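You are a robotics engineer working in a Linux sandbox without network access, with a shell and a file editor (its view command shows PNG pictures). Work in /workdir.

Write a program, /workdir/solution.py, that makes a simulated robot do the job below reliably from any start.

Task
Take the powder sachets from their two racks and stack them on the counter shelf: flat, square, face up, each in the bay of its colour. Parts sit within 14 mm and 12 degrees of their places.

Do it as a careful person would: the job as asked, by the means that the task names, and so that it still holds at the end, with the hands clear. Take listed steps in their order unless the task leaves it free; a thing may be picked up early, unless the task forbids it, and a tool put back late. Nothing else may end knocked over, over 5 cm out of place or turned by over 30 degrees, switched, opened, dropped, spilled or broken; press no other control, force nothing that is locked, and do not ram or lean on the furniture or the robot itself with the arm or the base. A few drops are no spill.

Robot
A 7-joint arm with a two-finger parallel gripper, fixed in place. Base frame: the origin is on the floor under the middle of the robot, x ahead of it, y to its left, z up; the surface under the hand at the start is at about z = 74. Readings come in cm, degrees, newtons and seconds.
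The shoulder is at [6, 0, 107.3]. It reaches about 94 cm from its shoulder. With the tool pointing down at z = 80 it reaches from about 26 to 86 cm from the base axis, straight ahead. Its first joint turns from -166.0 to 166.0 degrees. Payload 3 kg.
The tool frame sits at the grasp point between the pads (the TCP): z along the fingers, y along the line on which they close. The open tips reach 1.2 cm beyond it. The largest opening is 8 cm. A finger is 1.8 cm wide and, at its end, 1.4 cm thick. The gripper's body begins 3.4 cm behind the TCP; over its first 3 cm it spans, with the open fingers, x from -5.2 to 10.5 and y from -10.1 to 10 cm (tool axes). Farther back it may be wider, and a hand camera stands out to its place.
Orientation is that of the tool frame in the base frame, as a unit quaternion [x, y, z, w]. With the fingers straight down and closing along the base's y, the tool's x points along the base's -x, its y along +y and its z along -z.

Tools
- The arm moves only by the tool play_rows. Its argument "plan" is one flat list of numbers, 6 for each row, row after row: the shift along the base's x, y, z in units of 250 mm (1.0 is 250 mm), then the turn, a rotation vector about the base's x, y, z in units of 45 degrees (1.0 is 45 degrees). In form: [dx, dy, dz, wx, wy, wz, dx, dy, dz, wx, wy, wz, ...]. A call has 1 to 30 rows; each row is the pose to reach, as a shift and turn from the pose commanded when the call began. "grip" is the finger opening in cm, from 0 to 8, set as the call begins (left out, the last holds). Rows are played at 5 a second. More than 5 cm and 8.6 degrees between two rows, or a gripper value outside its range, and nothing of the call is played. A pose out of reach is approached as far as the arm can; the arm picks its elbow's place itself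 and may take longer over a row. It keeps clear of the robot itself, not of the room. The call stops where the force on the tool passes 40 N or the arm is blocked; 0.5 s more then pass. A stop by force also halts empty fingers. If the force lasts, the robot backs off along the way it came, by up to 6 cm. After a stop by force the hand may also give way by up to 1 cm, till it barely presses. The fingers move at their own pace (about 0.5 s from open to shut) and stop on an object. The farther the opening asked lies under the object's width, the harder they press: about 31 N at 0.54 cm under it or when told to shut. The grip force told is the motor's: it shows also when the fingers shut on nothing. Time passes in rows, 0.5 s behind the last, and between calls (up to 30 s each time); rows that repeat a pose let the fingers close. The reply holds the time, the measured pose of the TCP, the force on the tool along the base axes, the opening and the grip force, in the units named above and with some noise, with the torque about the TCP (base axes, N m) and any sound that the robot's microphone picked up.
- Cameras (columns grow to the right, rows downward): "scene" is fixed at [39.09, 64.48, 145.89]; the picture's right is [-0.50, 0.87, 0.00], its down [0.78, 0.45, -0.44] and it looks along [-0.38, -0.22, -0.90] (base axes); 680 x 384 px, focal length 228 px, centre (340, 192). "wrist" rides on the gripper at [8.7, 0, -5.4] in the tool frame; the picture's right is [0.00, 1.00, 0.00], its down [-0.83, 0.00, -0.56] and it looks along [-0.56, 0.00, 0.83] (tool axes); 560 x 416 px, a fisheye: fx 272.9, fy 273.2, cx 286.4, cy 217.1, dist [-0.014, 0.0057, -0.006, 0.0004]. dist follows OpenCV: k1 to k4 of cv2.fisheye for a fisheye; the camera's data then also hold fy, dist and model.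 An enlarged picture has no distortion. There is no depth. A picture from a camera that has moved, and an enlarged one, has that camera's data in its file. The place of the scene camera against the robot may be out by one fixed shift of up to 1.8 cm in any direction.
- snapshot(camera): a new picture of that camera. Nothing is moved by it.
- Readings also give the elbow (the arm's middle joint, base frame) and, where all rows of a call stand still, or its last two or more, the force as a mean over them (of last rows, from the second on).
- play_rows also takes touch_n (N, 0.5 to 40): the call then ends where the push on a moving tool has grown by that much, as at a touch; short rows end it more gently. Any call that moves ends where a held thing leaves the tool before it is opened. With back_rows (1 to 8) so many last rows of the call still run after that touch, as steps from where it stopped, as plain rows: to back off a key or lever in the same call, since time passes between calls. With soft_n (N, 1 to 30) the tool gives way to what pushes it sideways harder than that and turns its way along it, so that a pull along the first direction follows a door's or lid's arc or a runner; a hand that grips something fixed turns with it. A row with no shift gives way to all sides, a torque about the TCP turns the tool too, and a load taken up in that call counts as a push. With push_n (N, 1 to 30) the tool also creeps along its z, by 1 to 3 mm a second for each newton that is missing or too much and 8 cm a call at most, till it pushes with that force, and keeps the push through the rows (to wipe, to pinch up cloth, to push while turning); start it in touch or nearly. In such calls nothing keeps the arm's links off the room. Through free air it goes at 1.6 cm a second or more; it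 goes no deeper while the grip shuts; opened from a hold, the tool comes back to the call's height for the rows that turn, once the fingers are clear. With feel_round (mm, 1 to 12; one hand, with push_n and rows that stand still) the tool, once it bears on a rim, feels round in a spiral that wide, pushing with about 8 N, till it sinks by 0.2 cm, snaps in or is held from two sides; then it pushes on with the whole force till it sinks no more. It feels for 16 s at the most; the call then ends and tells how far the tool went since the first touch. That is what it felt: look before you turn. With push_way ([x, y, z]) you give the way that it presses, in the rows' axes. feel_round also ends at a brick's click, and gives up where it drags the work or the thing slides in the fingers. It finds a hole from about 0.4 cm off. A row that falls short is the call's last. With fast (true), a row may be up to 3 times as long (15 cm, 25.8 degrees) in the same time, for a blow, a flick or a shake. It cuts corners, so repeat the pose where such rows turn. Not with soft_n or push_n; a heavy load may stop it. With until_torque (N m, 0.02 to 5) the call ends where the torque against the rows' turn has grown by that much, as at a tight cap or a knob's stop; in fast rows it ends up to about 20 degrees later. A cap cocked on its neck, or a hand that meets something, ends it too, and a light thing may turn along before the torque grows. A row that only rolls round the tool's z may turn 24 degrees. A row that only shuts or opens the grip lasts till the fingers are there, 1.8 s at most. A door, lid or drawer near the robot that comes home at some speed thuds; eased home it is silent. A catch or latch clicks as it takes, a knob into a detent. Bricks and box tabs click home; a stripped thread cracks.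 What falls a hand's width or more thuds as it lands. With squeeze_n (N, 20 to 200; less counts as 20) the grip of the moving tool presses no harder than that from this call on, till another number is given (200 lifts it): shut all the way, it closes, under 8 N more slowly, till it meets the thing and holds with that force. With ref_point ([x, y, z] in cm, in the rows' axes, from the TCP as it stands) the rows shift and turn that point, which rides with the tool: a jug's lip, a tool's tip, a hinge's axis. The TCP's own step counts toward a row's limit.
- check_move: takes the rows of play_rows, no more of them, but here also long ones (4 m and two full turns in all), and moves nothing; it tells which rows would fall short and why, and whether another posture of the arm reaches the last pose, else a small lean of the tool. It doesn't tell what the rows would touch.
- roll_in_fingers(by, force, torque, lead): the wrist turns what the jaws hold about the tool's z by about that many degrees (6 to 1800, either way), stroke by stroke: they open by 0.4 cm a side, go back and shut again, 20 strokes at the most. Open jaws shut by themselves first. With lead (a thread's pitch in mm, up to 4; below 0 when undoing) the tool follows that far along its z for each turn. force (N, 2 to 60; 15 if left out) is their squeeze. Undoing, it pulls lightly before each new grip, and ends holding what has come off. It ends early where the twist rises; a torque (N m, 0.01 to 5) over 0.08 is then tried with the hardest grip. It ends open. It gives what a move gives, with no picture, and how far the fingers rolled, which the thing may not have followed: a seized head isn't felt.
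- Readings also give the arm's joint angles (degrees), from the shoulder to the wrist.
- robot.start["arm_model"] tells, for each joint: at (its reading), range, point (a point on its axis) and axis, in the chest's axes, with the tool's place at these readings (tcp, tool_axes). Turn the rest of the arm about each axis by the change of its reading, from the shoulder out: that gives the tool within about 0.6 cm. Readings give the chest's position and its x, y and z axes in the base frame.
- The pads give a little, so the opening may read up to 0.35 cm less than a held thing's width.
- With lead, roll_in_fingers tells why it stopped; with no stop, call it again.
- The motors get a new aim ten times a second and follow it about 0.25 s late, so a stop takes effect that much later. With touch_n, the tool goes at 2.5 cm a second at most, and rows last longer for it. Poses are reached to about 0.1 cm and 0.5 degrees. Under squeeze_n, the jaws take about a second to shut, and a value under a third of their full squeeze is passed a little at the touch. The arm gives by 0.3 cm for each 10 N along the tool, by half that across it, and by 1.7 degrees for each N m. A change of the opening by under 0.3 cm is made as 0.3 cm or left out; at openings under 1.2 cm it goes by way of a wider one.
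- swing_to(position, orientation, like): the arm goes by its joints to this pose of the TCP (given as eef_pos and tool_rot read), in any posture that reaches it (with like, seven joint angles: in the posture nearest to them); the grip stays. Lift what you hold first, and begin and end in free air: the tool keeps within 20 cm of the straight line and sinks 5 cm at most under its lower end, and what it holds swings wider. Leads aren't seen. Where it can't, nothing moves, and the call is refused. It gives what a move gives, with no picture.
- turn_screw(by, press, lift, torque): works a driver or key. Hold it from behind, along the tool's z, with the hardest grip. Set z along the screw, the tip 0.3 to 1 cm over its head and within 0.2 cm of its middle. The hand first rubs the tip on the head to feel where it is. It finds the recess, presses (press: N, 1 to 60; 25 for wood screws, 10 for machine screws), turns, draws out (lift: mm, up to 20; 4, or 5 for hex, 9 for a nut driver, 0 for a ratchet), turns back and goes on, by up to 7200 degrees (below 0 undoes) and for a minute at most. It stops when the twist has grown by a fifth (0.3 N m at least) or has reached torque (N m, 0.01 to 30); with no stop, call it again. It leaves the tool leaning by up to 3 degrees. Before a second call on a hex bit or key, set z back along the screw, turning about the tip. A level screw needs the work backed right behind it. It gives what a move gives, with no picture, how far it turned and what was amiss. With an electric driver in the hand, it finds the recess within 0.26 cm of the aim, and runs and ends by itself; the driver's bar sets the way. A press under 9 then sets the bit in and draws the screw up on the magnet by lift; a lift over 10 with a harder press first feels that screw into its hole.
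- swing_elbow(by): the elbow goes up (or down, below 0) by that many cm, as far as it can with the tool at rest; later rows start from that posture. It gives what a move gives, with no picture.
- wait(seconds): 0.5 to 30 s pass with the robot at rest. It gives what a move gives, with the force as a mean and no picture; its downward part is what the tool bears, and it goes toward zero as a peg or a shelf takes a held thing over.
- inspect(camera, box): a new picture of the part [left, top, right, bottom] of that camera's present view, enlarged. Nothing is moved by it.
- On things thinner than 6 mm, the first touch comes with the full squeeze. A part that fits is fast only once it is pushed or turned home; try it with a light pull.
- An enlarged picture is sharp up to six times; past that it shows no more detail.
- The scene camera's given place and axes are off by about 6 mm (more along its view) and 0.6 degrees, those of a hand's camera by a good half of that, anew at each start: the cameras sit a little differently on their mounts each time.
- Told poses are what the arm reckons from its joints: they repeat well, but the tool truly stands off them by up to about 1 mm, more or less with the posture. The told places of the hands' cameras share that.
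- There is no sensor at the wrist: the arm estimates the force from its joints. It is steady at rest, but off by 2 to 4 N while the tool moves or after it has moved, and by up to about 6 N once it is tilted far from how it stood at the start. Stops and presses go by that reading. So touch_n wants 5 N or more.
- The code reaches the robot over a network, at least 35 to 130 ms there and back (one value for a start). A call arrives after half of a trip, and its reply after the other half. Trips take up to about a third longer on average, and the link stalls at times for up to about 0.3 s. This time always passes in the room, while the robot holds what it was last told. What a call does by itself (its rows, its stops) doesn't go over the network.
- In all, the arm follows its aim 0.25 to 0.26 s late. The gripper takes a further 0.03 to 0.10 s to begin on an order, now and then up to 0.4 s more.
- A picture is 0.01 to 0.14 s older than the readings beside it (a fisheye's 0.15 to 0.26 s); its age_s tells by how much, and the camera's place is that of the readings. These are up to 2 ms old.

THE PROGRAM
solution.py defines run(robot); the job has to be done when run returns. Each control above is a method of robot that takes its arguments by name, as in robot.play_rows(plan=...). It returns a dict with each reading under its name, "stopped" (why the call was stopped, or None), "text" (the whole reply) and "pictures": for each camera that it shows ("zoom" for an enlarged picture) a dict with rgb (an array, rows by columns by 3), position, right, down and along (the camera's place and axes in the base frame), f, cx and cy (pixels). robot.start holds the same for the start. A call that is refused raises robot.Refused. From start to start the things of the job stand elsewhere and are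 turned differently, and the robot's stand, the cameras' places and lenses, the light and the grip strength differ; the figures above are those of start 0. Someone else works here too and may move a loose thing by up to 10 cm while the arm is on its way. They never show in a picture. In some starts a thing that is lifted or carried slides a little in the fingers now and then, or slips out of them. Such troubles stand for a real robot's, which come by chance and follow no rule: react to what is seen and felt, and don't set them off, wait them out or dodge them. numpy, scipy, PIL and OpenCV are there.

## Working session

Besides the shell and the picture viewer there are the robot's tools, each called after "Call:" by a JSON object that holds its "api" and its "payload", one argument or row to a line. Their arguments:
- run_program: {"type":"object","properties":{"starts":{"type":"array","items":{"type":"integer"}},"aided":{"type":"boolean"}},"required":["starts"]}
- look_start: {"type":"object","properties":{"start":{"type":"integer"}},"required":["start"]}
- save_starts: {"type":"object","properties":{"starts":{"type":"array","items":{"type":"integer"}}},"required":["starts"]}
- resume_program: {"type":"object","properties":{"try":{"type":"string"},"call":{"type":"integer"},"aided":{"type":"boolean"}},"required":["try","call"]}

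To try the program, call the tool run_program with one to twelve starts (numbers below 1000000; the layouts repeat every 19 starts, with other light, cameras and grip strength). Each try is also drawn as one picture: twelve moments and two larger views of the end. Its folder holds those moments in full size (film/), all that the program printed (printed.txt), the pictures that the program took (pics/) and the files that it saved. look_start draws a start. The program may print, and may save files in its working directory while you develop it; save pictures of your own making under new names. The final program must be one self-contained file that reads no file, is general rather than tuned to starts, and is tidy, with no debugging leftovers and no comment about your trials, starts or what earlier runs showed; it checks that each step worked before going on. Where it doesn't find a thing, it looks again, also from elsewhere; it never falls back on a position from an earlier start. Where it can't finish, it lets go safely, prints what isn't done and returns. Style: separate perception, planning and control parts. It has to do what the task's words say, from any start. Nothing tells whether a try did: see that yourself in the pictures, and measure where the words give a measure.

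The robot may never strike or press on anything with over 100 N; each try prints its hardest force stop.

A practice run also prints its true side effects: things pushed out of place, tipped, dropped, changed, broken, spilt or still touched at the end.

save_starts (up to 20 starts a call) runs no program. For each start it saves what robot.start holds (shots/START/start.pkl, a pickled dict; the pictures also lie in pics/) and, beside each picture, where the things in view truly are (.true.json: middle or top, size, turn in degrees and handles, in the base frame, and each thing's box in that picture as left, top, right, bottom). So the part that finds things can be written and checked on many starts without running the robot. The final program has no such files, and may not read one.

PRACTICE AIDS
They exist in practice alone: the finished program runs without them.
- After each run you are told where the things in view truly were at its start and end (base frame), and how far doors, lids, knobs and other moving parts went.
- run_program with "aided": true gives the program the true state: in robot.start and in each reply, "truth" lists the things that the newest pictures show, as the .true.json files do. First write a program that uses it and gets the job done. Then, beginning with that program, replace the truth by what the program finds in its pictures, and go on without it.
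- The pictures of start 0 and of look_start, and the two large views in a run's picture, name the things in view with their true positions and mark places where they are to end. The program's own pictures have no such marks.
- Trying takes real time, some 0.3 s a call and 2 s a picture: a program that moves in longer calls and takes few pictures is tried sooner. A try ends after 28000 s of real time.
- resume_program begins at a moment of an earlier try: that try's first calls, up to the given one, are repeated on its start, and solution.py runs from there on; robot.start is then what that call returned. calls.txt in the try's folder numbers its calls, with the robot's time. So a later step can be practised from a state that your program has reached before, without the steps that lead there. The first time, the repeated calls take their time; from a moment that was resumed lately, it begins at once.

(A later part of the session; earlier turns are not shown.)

```bash
cd /workdir && wc -l src/* && cat dev/build.sh && cat src/00_head* src/10_shapes*
```

```text
   17 src/00_head.py
  275 src/10_shapes.py
  231 src/20_view.py
  116 src/30_read.py
   95 src/35_stray.py
  332 src/40_plan.py
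   96 src/50_control.py
  432 src/60_job.py
 1594 total
#!/bin/sh
cd /workdir; cat src/*.py > solution.py; [ "$1" = final ] || cat dev/harness.py $1 >> solution.py; python3 -c "import solution"
"""Stack the powder sachets from their two racks in the bays of the counter shelf.

A sachet is wider than the gripper opens, so it is pinched by its faces at the
top edge, stood on its lower edge beside one wall of its bay, and then tipped
over with a finger under it until it lies face up.

Parts: shapes, perception, planning, control, the job.  Units: cm, degrees, N.
"""
from dataclasses import dataclass, field, replace
from itertools import chain, product, takewhile

import cv2
import numpy as np
from scipy.ndimage import map_coordinates, uniform_filter1d
from scipy.optimize import least_squares
from scipy.spatial.transform import Rotation

# =============================================================================
# Shapes
# =============================================================================

TABLE = 74.0
UP = np.array([0.0, 0.0, 1.0])
BOTH = np.array([-1.0, 1.0])
COLOURS = ("orange", "purple", "green")
SIDES = {1: "left", -1: "right"}

LENGTH, WIDTH, THICK = 15.5, 9.6, 1.4           # a sachet: x along it, y toward its name band
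BEVEL = 2.3                                     # over which it thins out toward a short edge
BAND_HALF, BAND_NEAR, BAND_FAR = 6.8, 1.8, 4.15
LAYER = 1.45                                    # what each sachet adds to a stack

SLOTS, PITCH, SLOT_WIDTH = 9, 3.5, 1.7          # a rack: x runs along its slots' row
RACK_HALF, BLOCK_HALF = 16.3, 8.15
RACK_FLOOR, RACK_TOP = 74.5, 79.5
SACHET_TOP = RACK_FLOOR + WIDTH

BAYS, BAY_PITCH, WALL = 3, 12.0, 0.6            # the shelf: x runs from lip to back wall
BAY_DEEP, BAY_WIDE = 8.6, 5.7                   # half the inside of a bay
SHELF_FLOOR, LIP_TOP, WALL_TOP, BACK_TOP = 74.8, 76.5, 84.3, 85.0
WALL_KNEE = 1.7                                 # where the dividers' slope ends
LABEL_HALF, LABEL_LOW, LABEL_HIGH = 4.5, 81.0, 84.0

PALM, TIP = 3.4, 1.2                            # the hand's body behind, its tips beyond the TCP
FINGER_HALF, FINGER_THICK = 0.9, 1.4
PINCH = 2.0                                     # how far under a sachet's top edge the TCP takes it


def turn(axis, degrees):
    return Rotation.from_rotvec(np.radians(degrees) * np.asarray(axis, float)).as_matrix()


def wrap(degrees):
    return (degrees + 180.0) % 360.0 - 180.0


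def angle_of(cosine):
    return np.degrees(np.arccos(np.clip(cosine, -1, 1)))


def apart(pose, other):
    """Whether two poses on the table (x, y, yaw) differ by more than the errors of seeing them."""
    return np.hypot(*(pose - other)[:2]) > 1.5 or abs(wrap(pose[2] - other[2])) > 4.0


@dataclass
class Frame:
    """A place and its axes (columns) in the base frame."""
    origin: np.ndarray
    axes: np.ndarray

    @staticmethod
    def on_table(pose):
        """The frame of a thing that stands at (x, y, yaw); heights stay absolute."""
        return Frame(np.array([pose[0], pose[1], 0.0]), turn(UP, pose[2]))

    def to_base(self, points):
        return np.asarray(points, float) @ self.axes.T + self.origin

    def to_local(self, points):
        return (np.asarray(points, float) - self.origin) @ self.axes

    def place(self, solids):
        """Solids given in this frame, in the base frame."""
        normals = [solid[:, :3] @ self.axes.T for solid in solids]
        return [np.c_[normal, solid[:, 3] + normal @ self.origin] for normal, solid in zip(normals, solids)]

    def shifted(self, shift):
        return Frame(self.origin + shift, self.axes)

    def turn_to(self, other):
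        return Rotation.from_matrix(other.axes @ self.axes.T).as_rotvec(degrees=True)

    def toward(self, other, share):
        """The frame at that share of the straight way to the other."""
        return Frame(self.origin + share * (other.origin - self.origin), turn(self.turn_to(other), share) @ self.axes)


def box(x, y, z):
    """A solid as six half-spaces (normal, offset), from its three ranges."""
    return np.array([[-1, 0, 0, -min(x)], [1, 0, 0, max(x)], [0, -1, 0, -min(y)],
                     [0, 1, 0, max(y)], [0, 0, -1, -min(z)], [0, 0, 1, max(z)]], float)


def grid(*ranges):
    return np.stack(np.meshgrid(*ranges, indexing="ij"), -1)


def along_edges(edges, spacing):
    """Sample points on line segments, with the direction of the segment at each."""
    points, tangents = [], []
    for a, b in np.array(edges, float):
        length = np.linalg.norm(b - a)
        count = max(2, int(length / spacing))
        points.append(a + np.outer((np.arange(count) + 0.5) / count, b - a))
        tangents.append(np.tile((b - a) / length, (count, 1)))
    return np.vstack(points), np.vstack(tangents)


@dataclass
class Sachet:
    colour: str
    facing: int         # its printed face looks along (+1) or against (-1) the rack's x


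UNREAD = Sachet("unread", 0)


@dataclass
class Rack:
    pose: np.ndarray    # x, y, yaw
    side: int           # left (+1) or right (-1) of the shelf
    slots: list = field(default_factory=lambda: [UNREAD] * SLOTS)
    drawn: float = 0.0  # how far the robot has drawn it in
    BRIGHT_TOPS, LEAST_OUTLINE = False, 0.4
    PERIOD = (PITCH, 0.0, 0.0)

    def __str__(self):
        return f"the {SIDES[self.side]} rack"

    def filled(self):
        return [slot for slot, sachet in enumerate(self.slots) if sachet]

    def known(self):
        return [slot for slot in self.filled() if self.slots[slot] is not UNREAD]

    @staticmethod
    def slot_x(slot):
        return (slot - (SLOTS - 1) / 2) * PITCH

    @staticmethod
    def tints():
        """The range of its colours' distances from the table's grey."""
        return 0.25, np.inf

    def blocks(self):
        sides = [self.slot_x(k) + s * SLOT_WIDTH / 2 for k in range(SLOTS) for s in (-1, 1)]
        return np.reshape([-RACK_HALF] + sides + [RACK_HALF], (-1, 2))

    def solids(self):
        solids = [box(x, (-BLOCK_HALF, BLOCK_HALF), (TABLE, RACK_TOP)) for x in self.blocks()]
        solids.append(box((-RACK_HALF, RACK_HALF), (-BLOCK_HALF, BLOCK_HALF), (TABLE, RACK_FLOOR)))
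        return solids + [self.content(slot) for slot in self.filled()]

    def content(self, slot):
        return box(self.slot_x(slot) + 0.5 * BOTH, LENGTH / 2 * BOTH, (RACK_FLOOR, SACHET_TOP))

    def patches(self, colour):
        """The solids that show that colour's hue, and how strongly."""
        wood = [(box(RACK_HALF * BOTH, BLOCK_HALF * BOTH, (TABLE, RACK_TOP)), 0.35 * (colour == "orange"))]
        return wood + [(self.content(slot), 0.5) for slot in self.filled() if self.slots[slot].colour == colour]

    def edges(self):
        y, z = BLOCK_HALF, RACK_TOP
        sides = [((x, -y, z), (x, y, z)) for x in self.blocks().ravel()]
        ends = [((a + 0.2, s * y, z), (b - 0.2, s * y, z)) for a, b in self.blocks() for s in (-1, 1)]
        feet = [((-RACK_HALF, s * y, TABLE), (RACK_HALF, s * y, TABLE)) for s in (-1, 1)]
        return along_edges(sides + ends + ends + feet, 0.8)

    def outline(self):
        corners = list(grid((-RACK_HALF, RACK_HALF), (-BLOCK_HALF, BLOCK_HALF), (TABLE, RACK_TOP)).reshape(-1, 3))
        corners += [(self.slot_x(k), s * LENGTH / 2, SACHET_TOP) for k in self.filled() for s in (-1, 1)]
        return np.array(corners)


@dataclass
class Shelf:
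    pose: np.ndarray
    colours: list = field(default_factory=list)
    counts: list = field(default_factory=lambda: [0] * BAYS)
    BRIGHT_TOPS, LEAST_OUTLINE = True, 0.15
    PERIOD = (0.0, BAY_PITCH, 0.0)

    def __str__(self):
        return "the shelf"

    @staticmethod
    def bay_y(bay):
        return (1 - bay) * BAY_PITCH

    @staticmethod
    def bay_at(y):
        return int(np.clip(np.rint(1 - y / BAY_PITCH), 0, BAYS - 1))

    def tints(self):
        return 0.06, np.inf if any(self.counts) else 0.3

    def level(self, bay):
        return SHELF_FLOOR + LAYER * self.counts[bay]

    def solids(self):
        deep, wide = BAY_DEEP + WALL, 1.5 * BAY_PITCH + WALL / 2
        solids = [box((-deep, deep), (-wide, wide), (TABLE, SHELF_FLOOR)),
                  box((-deep, -BAY_DEEP), (-wide, wide), (TABLE, LIP_TOP)),
                  box((BAY_DEEP, deep), (-wide, wide), (TABLE, BACK_TOP))]
        slope = np.array([LIP_TOP - WALL_TOP, 0, WALL_KNEE + BAY_DEEP])
        slope /= np.linalg.norm(slope)
        for y in BAY_PITCH * np.arange(-1.5, 2):
            divider = box((-BAY_DEEP, BAY_DEEP), (y - WALL / 2, y + WALL / 2), (TABLE, WALL_TOP))
            solids.append(np.vstack([divider, np.append(slope, slope @ (WALL_KNEE, 0, WALL_TOP))]))
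        return solids + [self.stack(bay) for bay in range(BAYS)]

    def stack(self, bay):
        return box(8.2 * BOTH, self.bay_y(bay) + 5.3 * BOTH, (TABLE, self.level(bay)))

    def patches(self, colour):
        """The solids that show that colour's hue, and how strongly."""
        bay = self.colours.index(colour)
        y = self.bay_y(bay)
        label = box((BAY_DEEP, BAY_DEEP + WALL), y + LABEL_HALF * BOTH, (LABEL_LOW, LABEL_HIGH))
        band = box(BAND_HALF * BOTH, (y + BAND_NEAR - 0.6, y + BAND_FAR - 0.6), (TABLE, self.level(bay)))
        return [(label, 1.0)] + ([(self.stack(bay), 0.65), (band, 0.1)] if self.counts[bay] else [])

    def edges(self):
        """The rims of the walls' tops, each running with its top on the left."""
        deep, wide = BAY_DEEP + WALL, 1.5 * BAY_PITCH + WALL / 2
        edges = [((x, -s * wide, z), (x, s * wide, z)) for x, z, s in
                 ((-deep, LIP_TOP, -1), (-BAY_DEEP, LIP_TOP, 1), (BAY_DEEP, BACK_TOP, -1), (deep, BACK_TOP, 1))]
        for y in BAY_PITCH * np.arange(-1.5, 2):
            for s in (-1, 1):
                side = y - s * WALL / 2
                line = [(-BAY_DEEP, side, LIP_TOP), (WALL_KNEE, side, WALL_TOP), (BAY_DEEP, side, WALL_TOP)][::s]
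                edges += [line[:2], line[1:]]
        return along_edges(edges, 0.7)

    def outline(self):
        deep, wide = BAY_DEEP + WALL, 1.5 * BAY_PITCH + WALL / 2
        profile = ((-deep, TABLE), (-deep, LIP_TOP), (WALL_KNEE, WALL_TOP), (deep, BACK_TOP), (deep, TABLE))
        return np.array([(x, y, z) for x, z in profile for y in (-wide, wide)])


@dataclass
class Beyond:
    """Room behind the shelf or outside a rack, where other things may stand."""
    pose: np.ndarray
    solid: np.ndarray

    @staticmethod
    def all_round(shelf, racks):
        slope = np.array([-0.77, 0.0, 0.64])
        behind = np.vstack([box((0, 60), 60 * BOTH, (TABLE, 101)), np.append(slope, slope @ (14, 0, TABLE))])
        outside = [Beyond(rack.pose, box(40 * BOTH, (12 * rack.side, 60 * rack.side), (TABLE, 98))) for rack in racks]
        return [Beyond(shelf.pose, behind), *outside]

    def solids(self):
        return [self.solid]

    @staticmethod
    def patches(colour):
        return []


@dataclass
class Hold:
    """How a sachet sits in the fingers."""
    face: int               # its printed face looks along (+1) or against (-1) the tool's y
    span: float = WIDTH     # from the held edge to the far one
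    depth: float = PINCH    # of the TCP under the held edge
    offset: float = 0.0     # of its middle along the tool's x


def solids_of(things):
    return [solid for thing in things for solid in Frame.on_table(thing.pose).place(thing.solids())]


def hand_solids(opening):
    """The hand as its own camera sees it, in the tool frame."""
    fingers = [box((-1.3, 1.3), (s * (opening / 2 - 0.2), s * (opening / 2 + 3.0)), (-4, TIP + 0.2)) for s in (-1, 1)]
    return fingers + [box((-3.2, 3.2), (-11, 11), (-12, -PALM + 0.3))]
```

```bash
cd /workdir && cat src/40_plan*
```

```text
# =============================================================================
# Planning
# =============================================================================

REACH = 78.5                    # from the shoulder's axis, with the fingers down and the elbow still bent
HOVER, SWING, PARK = 96.0, 99.5, 108.0          # heights of the tool: on straight ways, on swings, at the end
CARRY = HOVER + PINCH - WIDTH                   # of a carried sachet's lower edge
SNUG_OPENING, PICK_OPENING, LAY_OPENING, WIDE_OPENING = 1.7, 2.3, 4.2, 8.0
LEAN = 16.0                     # of a sachet as it is stood in its bay, to keep the fingers off the right divider
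LOWEST = 83.6                   # of the leaning tool, to keep the palm off the left divider
FOOT, HEEL = 1.15, 0.85         # from the divider to the middle of its lower edge: as stood, and once let go
AT_LIP = -BAY_DEEP - WALL - WIDTH / 2 - 0.6     # in the shelf's frame: of a sachet that lies crosswise before it
APPROACHES = ((0, 4.0), (0, 2.6), (15, 5.0), (30, 8.0), (42, 8.0), (54, 8.0))   # to a stray: out of its plane, and opening


def heading(degrees):
    return turn(UP, degrees)[:, 0]


def downward(point, yaw, tilt=0.0):
    """The tool at a point with its fingers down; its camera is on the side opposite to `yaw`."""
    return Frame(np.array(point, float), turn(UP, yaw) @ turn((0, 1, 0), tilt) @ np.diag([-1.0, 1.0, -1.0]))


def at_height(tool, height):
    return tool.shifted(UP * (height - tool.origin[2]))


def upright(tool):
    """The tool turned the shortest way till its fingers point down."""
    axis = np.cross(tool.axes[:, 2], -UP)
    return Frame(tool.origin, turn(axis / (np.linalg.norm(axis) + 1e-9), angle_of(-tool.axes[2, 2])) @ tool.axes)


class Kinematics:
    """The arm's model, to choose postures with the elbow up."""

    def __init__(self, start):
        model = start["arm_model"]
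        self.rest = np.array(model["at"], float)
        self.low, self.high = np.array(model["range"], float).T + [[6.0], [-6.0]]
        self.points = np.array(model["point"], float) + start["chest position"]
        self.axes = np.array(model["axis"], float)
        self.axes /= np.linalg.norm(self.axes, axis=1, keepdims=True)
        self.tool = Frame(np.array(model["tcp"], float) + start["chest position"], np.array(model["tool_axes"]).T)
        self.shoulder = self.points[1] * (1, 1, 0)

    def forward(self, joints):
        """The tool's frame and the Jacobian (lengths in units of 30 cm) at these joint angles."""
        turns = Rotation.from_rotvec(self.axes * np.radians(joints - self.rest)[:, None]).as_matrix()
        link, points, axes = Frame(np.zeros(3), np.eye(3)), [], []
        for point, axis, rotation in zip(self.points, self.axes, turns):
            points.append(link.to_base(point))
            axes.append(link.axes @ axis)
            link = Frame(link.to_base(point - rotation @ point), link.axes @ rotation)
        tool = Frame(link.to_base(self.tool.origin), link.axes @ self.tool.axes)
        return tool, np.vstack([np.cross(axes, tool.origin - points).T / 30, np.transpose(axes)])

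    def posture(self, goal):
        """Joint angles that put the tool at the goal, or None."""
        away = goal.origin - self.shoulder
        bearing = np.degrees(np.arctan2(away[1], away[0]))
        yaw = np.degrees(np.arctan2(-goal.axes[0, 1], goal.axes[1, 1]))
        middle = (self.low[6] + self.high[6]) / 2
        natural = np.array([bearing, 20, 0, 110, 0, 50, middle + wrap(bearing - yaw - middle)])
        joints = np.clip(natural, self.low, self.high)
        for step in range(50):
            tool, jacobian = self.forward(joints)
            error = np.append((goal.origin - tool.origin) / 30, Rotation.from_matrix(goal.axes @ tool.axes.T).as_rotvec())
            free = np.ones(7, bool)
            for _ in range(2):
                part = jacobian * free
                inverse = part.T @ np.linalg.inv(part @ part.T + 1e-3 * np.eye(6))
                change = np.degrees(inverse @ error)
                if step < 20:
                    change += 0.3 * (np.eye(7) - inverse @ part) @ ((natural - joints) * free)
                free &= ~((joints <= self.low) & (change < 0) | (joints >= self.high) & (change > 0))
            joints = np.clip(joints + change * min(1, 20 / (np.abs(change).max() + 1e-9)), self.low, self.high)
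        return joints if np.linalg.norm(error) < 0.005 else None

    def within_reach(self, tool):
        """The tool's frame, drawn in toward the shoulder as far as needed."""
        away = (tool.origin - self.shoulder) * (1, 1, 0)
        return tool.shifted(away * min(0, REACH / np.linalg.norm(away) - 1))

    def overreach(self, rack, slot):
        """How far the rack has to slide along its row toward the robot for the slot to be in reach."""
        along, across, _ = Frame.on_table(rack.pose).to_local(self.shoulder)
        return rack.slot_x(slot) - along - np.sqrt(max(REACH ** 2 - across ** 2, 0))


def shelf_views(shelf):
    """Places from which to see the shelf: from its front first, then from its other sides."""
    frame, yaw = Frame.on_table(shelf.pose), shelf.pose[2]
    return [downward(frame.to_base((-3, 0, 104)), yaw, 8), downward(frame.to_base((0, 4, 102)), yaw - 90),
            downward(frame.to_base((0, -4, 102)), yaw + 90), downward(frame.to_base((0, 0, 97)), yaw + 180)]


def rack_views(shelf, side):
    """Places from which to see what stands beside the shelf."""
    frame, yaw = Frame.on_table(shelf.pose), shelf.pose[2]
    return [downward(frame.to_base((x, side * y, z)), yaw + 90 * side)
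            for x, y, z in ((0, 28, 101), (-6, 24, 104), (4, 32, 104))]


def over_slot(rack, slot, height):
    """The tool over a slot, ready to pinch, with its camera on the side of the shelf."""
    return downward(Frame.on_table(rack.pose).to_base((rack.slot_x(slot), 0, height)), rack.pose[2] + 90 * rack.side)


def over_bay(shelf, bay, height, yaw=0.0):
    return downward(Frame.on_table(shelf.pose).to_base((0, shelf.bay_y(bay), height)), shelf.pose[2] + yaw)


def views_round(shelf, spot):
    """Places from which to see a spot on or near the shelf from all sides."""
    return [at_height(downward(spot - 4 * heading(yaw), yaw), 103) for yaw in shelf.pose[2] + np.array([-90, 0, 90, 180])]


class Laying:
    """Places of the tool that stand a sachet by a wall of its bay and let it sink over, face up.

    Held by a long edge it stands by the right divider, else by the back wall; `bay` has its y the way it sinks.
    """

    def __init__(self, shelf, bay, hold):
        yaw, self.wall, self.foot = (0, BAY_WIDE, FOOT) if hold.span == WIDTH else (90, BAY_DEEP, 2 * FOOT)
        above = over_bay(shelf, bay, 0, yaw + (180 if hold.face > 0 else 0))
        self.hold, self.upright, self.level = hold, above.axes, shelf.level(bay)
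        self.bay = Frame(above.to_base((-hold.offset, 0, 0)), turn(UP, shelf.pose[2] + yaw))

    def standing(self, lift=0.0):
        """The tool with the leaning sachet's lower edge `lift` above the stack; the higher, the wider of the wall."""
        sin, cos, reach = np.sin(np.radians(LEAN)), np.cos(np.radians(LEAN)), self.hold.span - self.hold.depth
        y = self.foot - self.wall + reach * sin + np.clip(0.2 * (lift - 0.5), 0, 0.6)
        z = max(self.level + THICK / 2 * sin + reach * cos + lift, LOWEST)
        return Frame(self.bay.to_base((0, y, z)), turn(self.bay.axes[:, 0], -LEAN) @ self.upright)

    def entry(self):
        return at_height(self.standing(WIDTH), CARRY + self.hold.span - self.hold.depth)

    def propping(self, slope, opening):
        """The upright tool as one finger bears the sachet's top edge, as low as the palm may go."""
        span = self.hold.span - THICK
        pad = HEEL - self.wall + span * np.cos(np.radians(slope)) + THICK / 2
        tip = max(self.level + span * np.sin(np.radians(slope)), BACK_TOP + 0.4 - PALM - TIP)
        return Frame(self.bay.to_base((0, pad - opening / 2, tip + TIP)), self.upright)

    def released(self):
        """The tool once its finger has left the sachet."""
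        return self.propping(30, LAY_OPENING).shifted(0.5 * (self.bay.axes[:, 1] + UP))


def plan_carry(shelf, tool, entry):
    """The way to a bay: turn first, then keep over the row of bays, clear of the counter before and behind it."""
    row = Frame.on_table(shelf.pose).axes[:, 1]
    aside = (tool.origin - entry.origin) @ row
    return [entry.shifted(np.sign(aside) * max(abs(aside) - 3.0, 0) * row), entry]


def needs_nudge(pose):
    """Whether a sachet at this pose in its bay is askew, or too far toward the front, where no wall holds it."""
    return pose[0] < -0.75 or abs(pose[2]) > 7


def plan_nudge(shelf, bay, pose):
    """The tool before the front edge of a bay's top sachet, and where it has pushed that edge home."""
    tip = max(shelf.level(bay) - LAYER + 0.3, LIP_TOP + 0.3)
    home = Frame.on_table(shelf.pose).to_base((-LENGTH / 2 - FINGER_HALF, shelf.bay_y(bay), tip + TIP))
    return [downward(home - way * heading(shelf.pose[2]), shelf.pose[2]) for way in (2.5 - min(pose[0], 0), 0.0)]


def in_shelf(shelf, stray):
    """A stray's place in the shelf's frame, its turn from lying square (-90 to 90) and its slope."""
    along = Frame.on_table(shelf.pose).axes.T @ stray.axes[:, 0]
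    return (Frame.on_table(shelf.pose).to_local(stray.origin), wrap(2 * np.degrees(np.arctan2(along[1], along[0]))) / 2,
            angle_of(abs(stray.axes[2, 2])))


def on_its_stack(shelf, bay, stray):
    """Whether a stray lies face up on the bay's stack, a nudge at most from its place."""
    (x, y, z), yaw, slope = in_shelf(shelf, stray)
    placed = abs(x) < 2.8 and abs(y - shelf.bay_y(bay)) < 2.5 and abs(z - shelf.level(bay)) < 2.3
    return placed and abs(yaw) < 14 and slope < 12 and stray.axes[2, 2] > 0


def finger_points(opening):
    """Points all over the fingers, in the tool frame."""
    points = grid(FINGER_HALF * np.arange(-1, 1.1, 0.5), BOTH, np.arange(0, 1.1, 0.25), np.arange(-PALM, TIP + 0.1, 0.46))
    x, side, share, z = points.reshape(-1, 4).T
    return np.c_[x, side * (opening / 2 + share * (FINGER_THICK + 1.1 * (z < -0.6))), z]


def body_points():
    """Points all over the palm, the camera and the wrist, in the tool frame."""
    parts = [grid(np.linspace(-3.2, 3.2, 15), np.linspace(-10.1, 10.1, 43), (-PALM, -5, -7, -10)),
             grid(np.linspace(-5.2, 11.3, 35), np.linspace(-1.8, 1.8, 9), (-5.7, -8, -10.7)),
             grid(np.linspace(-6, 6, 9), np.linspace(-6, 6, 9), (-12, -18, -24, -30))]
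    return np.vstack([part.reshape(-1, 3) for part in parts])


def way_in(place):
    """How the fingers come to a place among the things: from above, and the last part along themselves."""
    before = place.shifted(-5 * place.axes[:, 2])
    return [at_height(before, SWING), before, place]


def effort(places, points, relief, kinematics):
    """How far the elbow folds on the way in to the places and through them; infinite if the hand has no room or the arm no posture."""
    above, before, first = way_in(places[0])
    places = [above, above.toward(before, 0.6), before, before.toward(first, 0.5), before.toward(first, 0.75), *places]
    if any(relief.clearance(place.to_base(points)).min() < 0.2 for place in reversed(places)):
        return np.inf
    postures = np.array(list(takewhile(lambda posture: posture is not None, map(kinematics.posture, places))))
    return postures[:, 3].max() if len(postures) == len(places) and np.abs(np.diff(postures, axis=0)).max() < 150 else np.inf


@dataclass
class Pinch:
    """A way to take up a stray: the tool passes an edge between its fingers and raises it till it lies in line."""
    hold: Hold
    opening: float
    path: list
    cost: float


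def pinches(stray):
    """Ways to take a stray by one of its edges, whether there is room for them or not."""
    normal = stray.axes[:, 2] * np.sign(stray.axes[2, 2])
    for (axis, span, edge), sign in product(((0, LENGTH, WIDTH), (1, WIDTH, LENGTH)), BOTH):
        out = sign * stray.axes[:, axis]
        along = np.cross(out, normal)
        for (rise, opening), depth, side in product(APPROACHES, (PINCH, 1.0, 0.2), BOTH):
            inward, upper = -turn(along, rise) @ out, turn(along, rise) @ normal
            if inward[2] > -0.6 or upper[2] < -0.1:
                continue
            axes = np.c_[np.cross(side * upper, inward), side * upper, inward]
            for offset in np.linspace(-1, 1, 9) * (edge / 2 - 1.5):
                hinge = stray.origin - offset * axes[:, 0] - span / 2 * out
                path = [Frame(hinge + span * turn(along, angle) @ out + depth * inward
                              + min(opening / 2 - 1.2, span * np.radians(rise - angle)) * upper, axes)
                        for angle in np.linspace(0, rise, 5)]
                cost = rise / 15 + abs(offset) / 2 + 1.5 * (PINCH - depth) + 4 * (1 + inward[2]) + 4 / opening
                yield Pinch(Hold(np.sign(stray.axes[:, 2] @ normal) * side, span, depth, offset), opening,
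                            path, cost)


def plan_pinch(stray, relief, kinematics):
    """The surest way to take up a stray by an edge that stands free, or None."""
    body = body_points()
    for pinch in sorted(pinches(stray), key=lambda pinch: pinch.cost):
        if effort(pinch.path[::4], np.vstack([finger_points(pinch.opening), body]), relief, kinematics) < np.inf:
            return pinch
    return None


class Scoop:
    """A way to take up a stray that lies flat: one pad of the open, leaning tool pushes it against a wall and raises it.

    In a bay that is the back wall, on the counter the shelf's lip.  The edge holds on the pad by friction
    alone, so the way keeps cutting into the wall, and the light shelf gives by about a centimetre.
    """

    def __init__(self, shelf, stray, side, lean):
        (x, y, _), yaw, _ = in_shelf(shelf, stray)
        self.shelf, self.side, self.lean = shelf, side, lean
        if x > -BAY_DEEP:
            bay = shelf.bay_at(y)
            self.wall, self.level, self.y, self.span, edge = BAY_DEEP, shelf.level(bay), shelf.bay_y(bay), LENGTH, WIDTH
            self.first, self.sink = 15.0, -0.8
            low, high = self.level + 0.05, max(self.level + 0.25, LIP_TOP + 0.55)
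        else:
            self.wall, self.level, self.y, self.span, edge = -BAY_DEEP - WALL, TABLE, y, WIDTH, LENGTH
            self.first, self.sink, yaw = 11.0, 0.15, wrap(2 * (yaw - 90)) / 2
            low, high = TABLE + 0.3, TABLE + 0.5
        middles = [(np.array([x, y, 0]) - 1.5 * heading(yaw), yaw)]
        middles += [(np.array([self.touching(edge, angle), self.y, 0]), angle) for angle in np.linspace(yaw, 0, 5)]
        self.pushing = [self.pad(middle - self.span / 2 * heading(angle) + high * UP, self.first, angle) for middle, angle in middles]
        self.pushing.append(self.pad((self.wall - self.span, self.y, low), self.first))
        self.raising = [self.bearing(slope, self.level + THICK / 2 - low) for slope in np.r_[0:16:2.5, 20:66 - lean:5]]
        self.raising.append(self.in_line())
        face = np.sign(stray.axes[2, 2] * self.raising[-1].axes[:, 1] @ heading(shelf.pose[2]))
        self.hold = Hold(face, self.span, PINCH - 0.3)

    def touching(self, edge, yaw):
        """The x of the sachet's middle as it meets the wall at that angle."""
        return self.wall - self.span / 2 * np.cos(np.radians(yaw)) - edge / 2 * abs(np.sin(np.radians(yaw)))

    def leaning(self, lean, yaw=0.0):
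        """The axes of the tool as it leans away from the wall, and its directions toward the wall and to the wrist."""
        leaning = turn(UP, self.shelf.pose[2] + yaw) @ turn((0, 1, 0), -lean)
        return leaning @ downward(UP, 90 * self.side).axes, leaning[:, 0], leaning[:, 2]

    def pad(self, point, lean, yaw=0.0, depth=0.0):
        """The tool with the near finger's pad at a point in the shelf's frame, `depth` from its tip."""
        axes, ahead, back = self.leaning(lean, yaw)
        return Frame(Frame.on_table(self.shelf.pose).to_base(point) + WIDE_OPENING / 2 * ahead + (TIP - depth) * back, axes)

    def bearing(self, slope, depth):
        """The tool as it bears the near edge; once the sachet is steep, that edge slides up the pad."""
        sin, cos = np.sin(np.radians(slope)), np.cos(np.radians(slope))
        x = self.wall + np.interp(slope, (0, 10, 45), (0.2, 0.75, 1.7)) - self.span * cos
        z = self.level + self.span * sin + max(THICK / 2 - BEVEL * sin, self.sink)
        return self.pad((x, self.y, z), np.interp(slope, (7, 20), (self.first, self.lean)),
                        depth=np.interp(slope + self.lean, (58, 75), (depth, 2.5)))

    def in_line(self):
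        axes, _, back = self.leaning(self.lean)
        foot = Frame.on_table(self.shelf.pose).to_base((self.wall + 1.0, self.y, self.level + self.sink))
        return Frame(foot + (self.span - PINCH) * back, axes)


def plan_scoop(shelf, stray, relief, kinematics):
    """The way to take up a stray that lies flat, lengthwise on a stack or crosswise at the lip, or None."""
    (x, y, z), yaw, slope = in_shelf(shelf, stray)
    bay = shelf.bay_at(y)
    on_stack = x > -BAY_DEEP and abs(yaw) < 35 and shelf.counts[bay] and z < shelf.level(bay) + 2.5
    at_lip = abs(x - AT_LIP) < 2 and abs(yaw) > 78 and z < TABLE + 1.5
    if slope > 15 or abs(y) > 1.4 * BAY_PITCH or not (on_stack or at_lip):
        return None
    for lean, side in product((20.0, 15.0), BOTH):
        scoop = Scoop(shelf, stray, side, lean)
        if effort([scoop.pushing[0], *scoop.raising[::4], scoop.raising[-1]], body_points(), relief, kinematics) < np.inf:
            return scoop
    return None


def astride_wall(pose, bay):
    """The tool ready to pinch the top of the back wall of a shelf that stands at this pose."""
    return downward(Frame.on_table(pose).to_base((BAY_DEEP + WALL / 2, Shelf.bay_y(bay), BACK_TOP + 0.5)), pose[2] + 90)
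```

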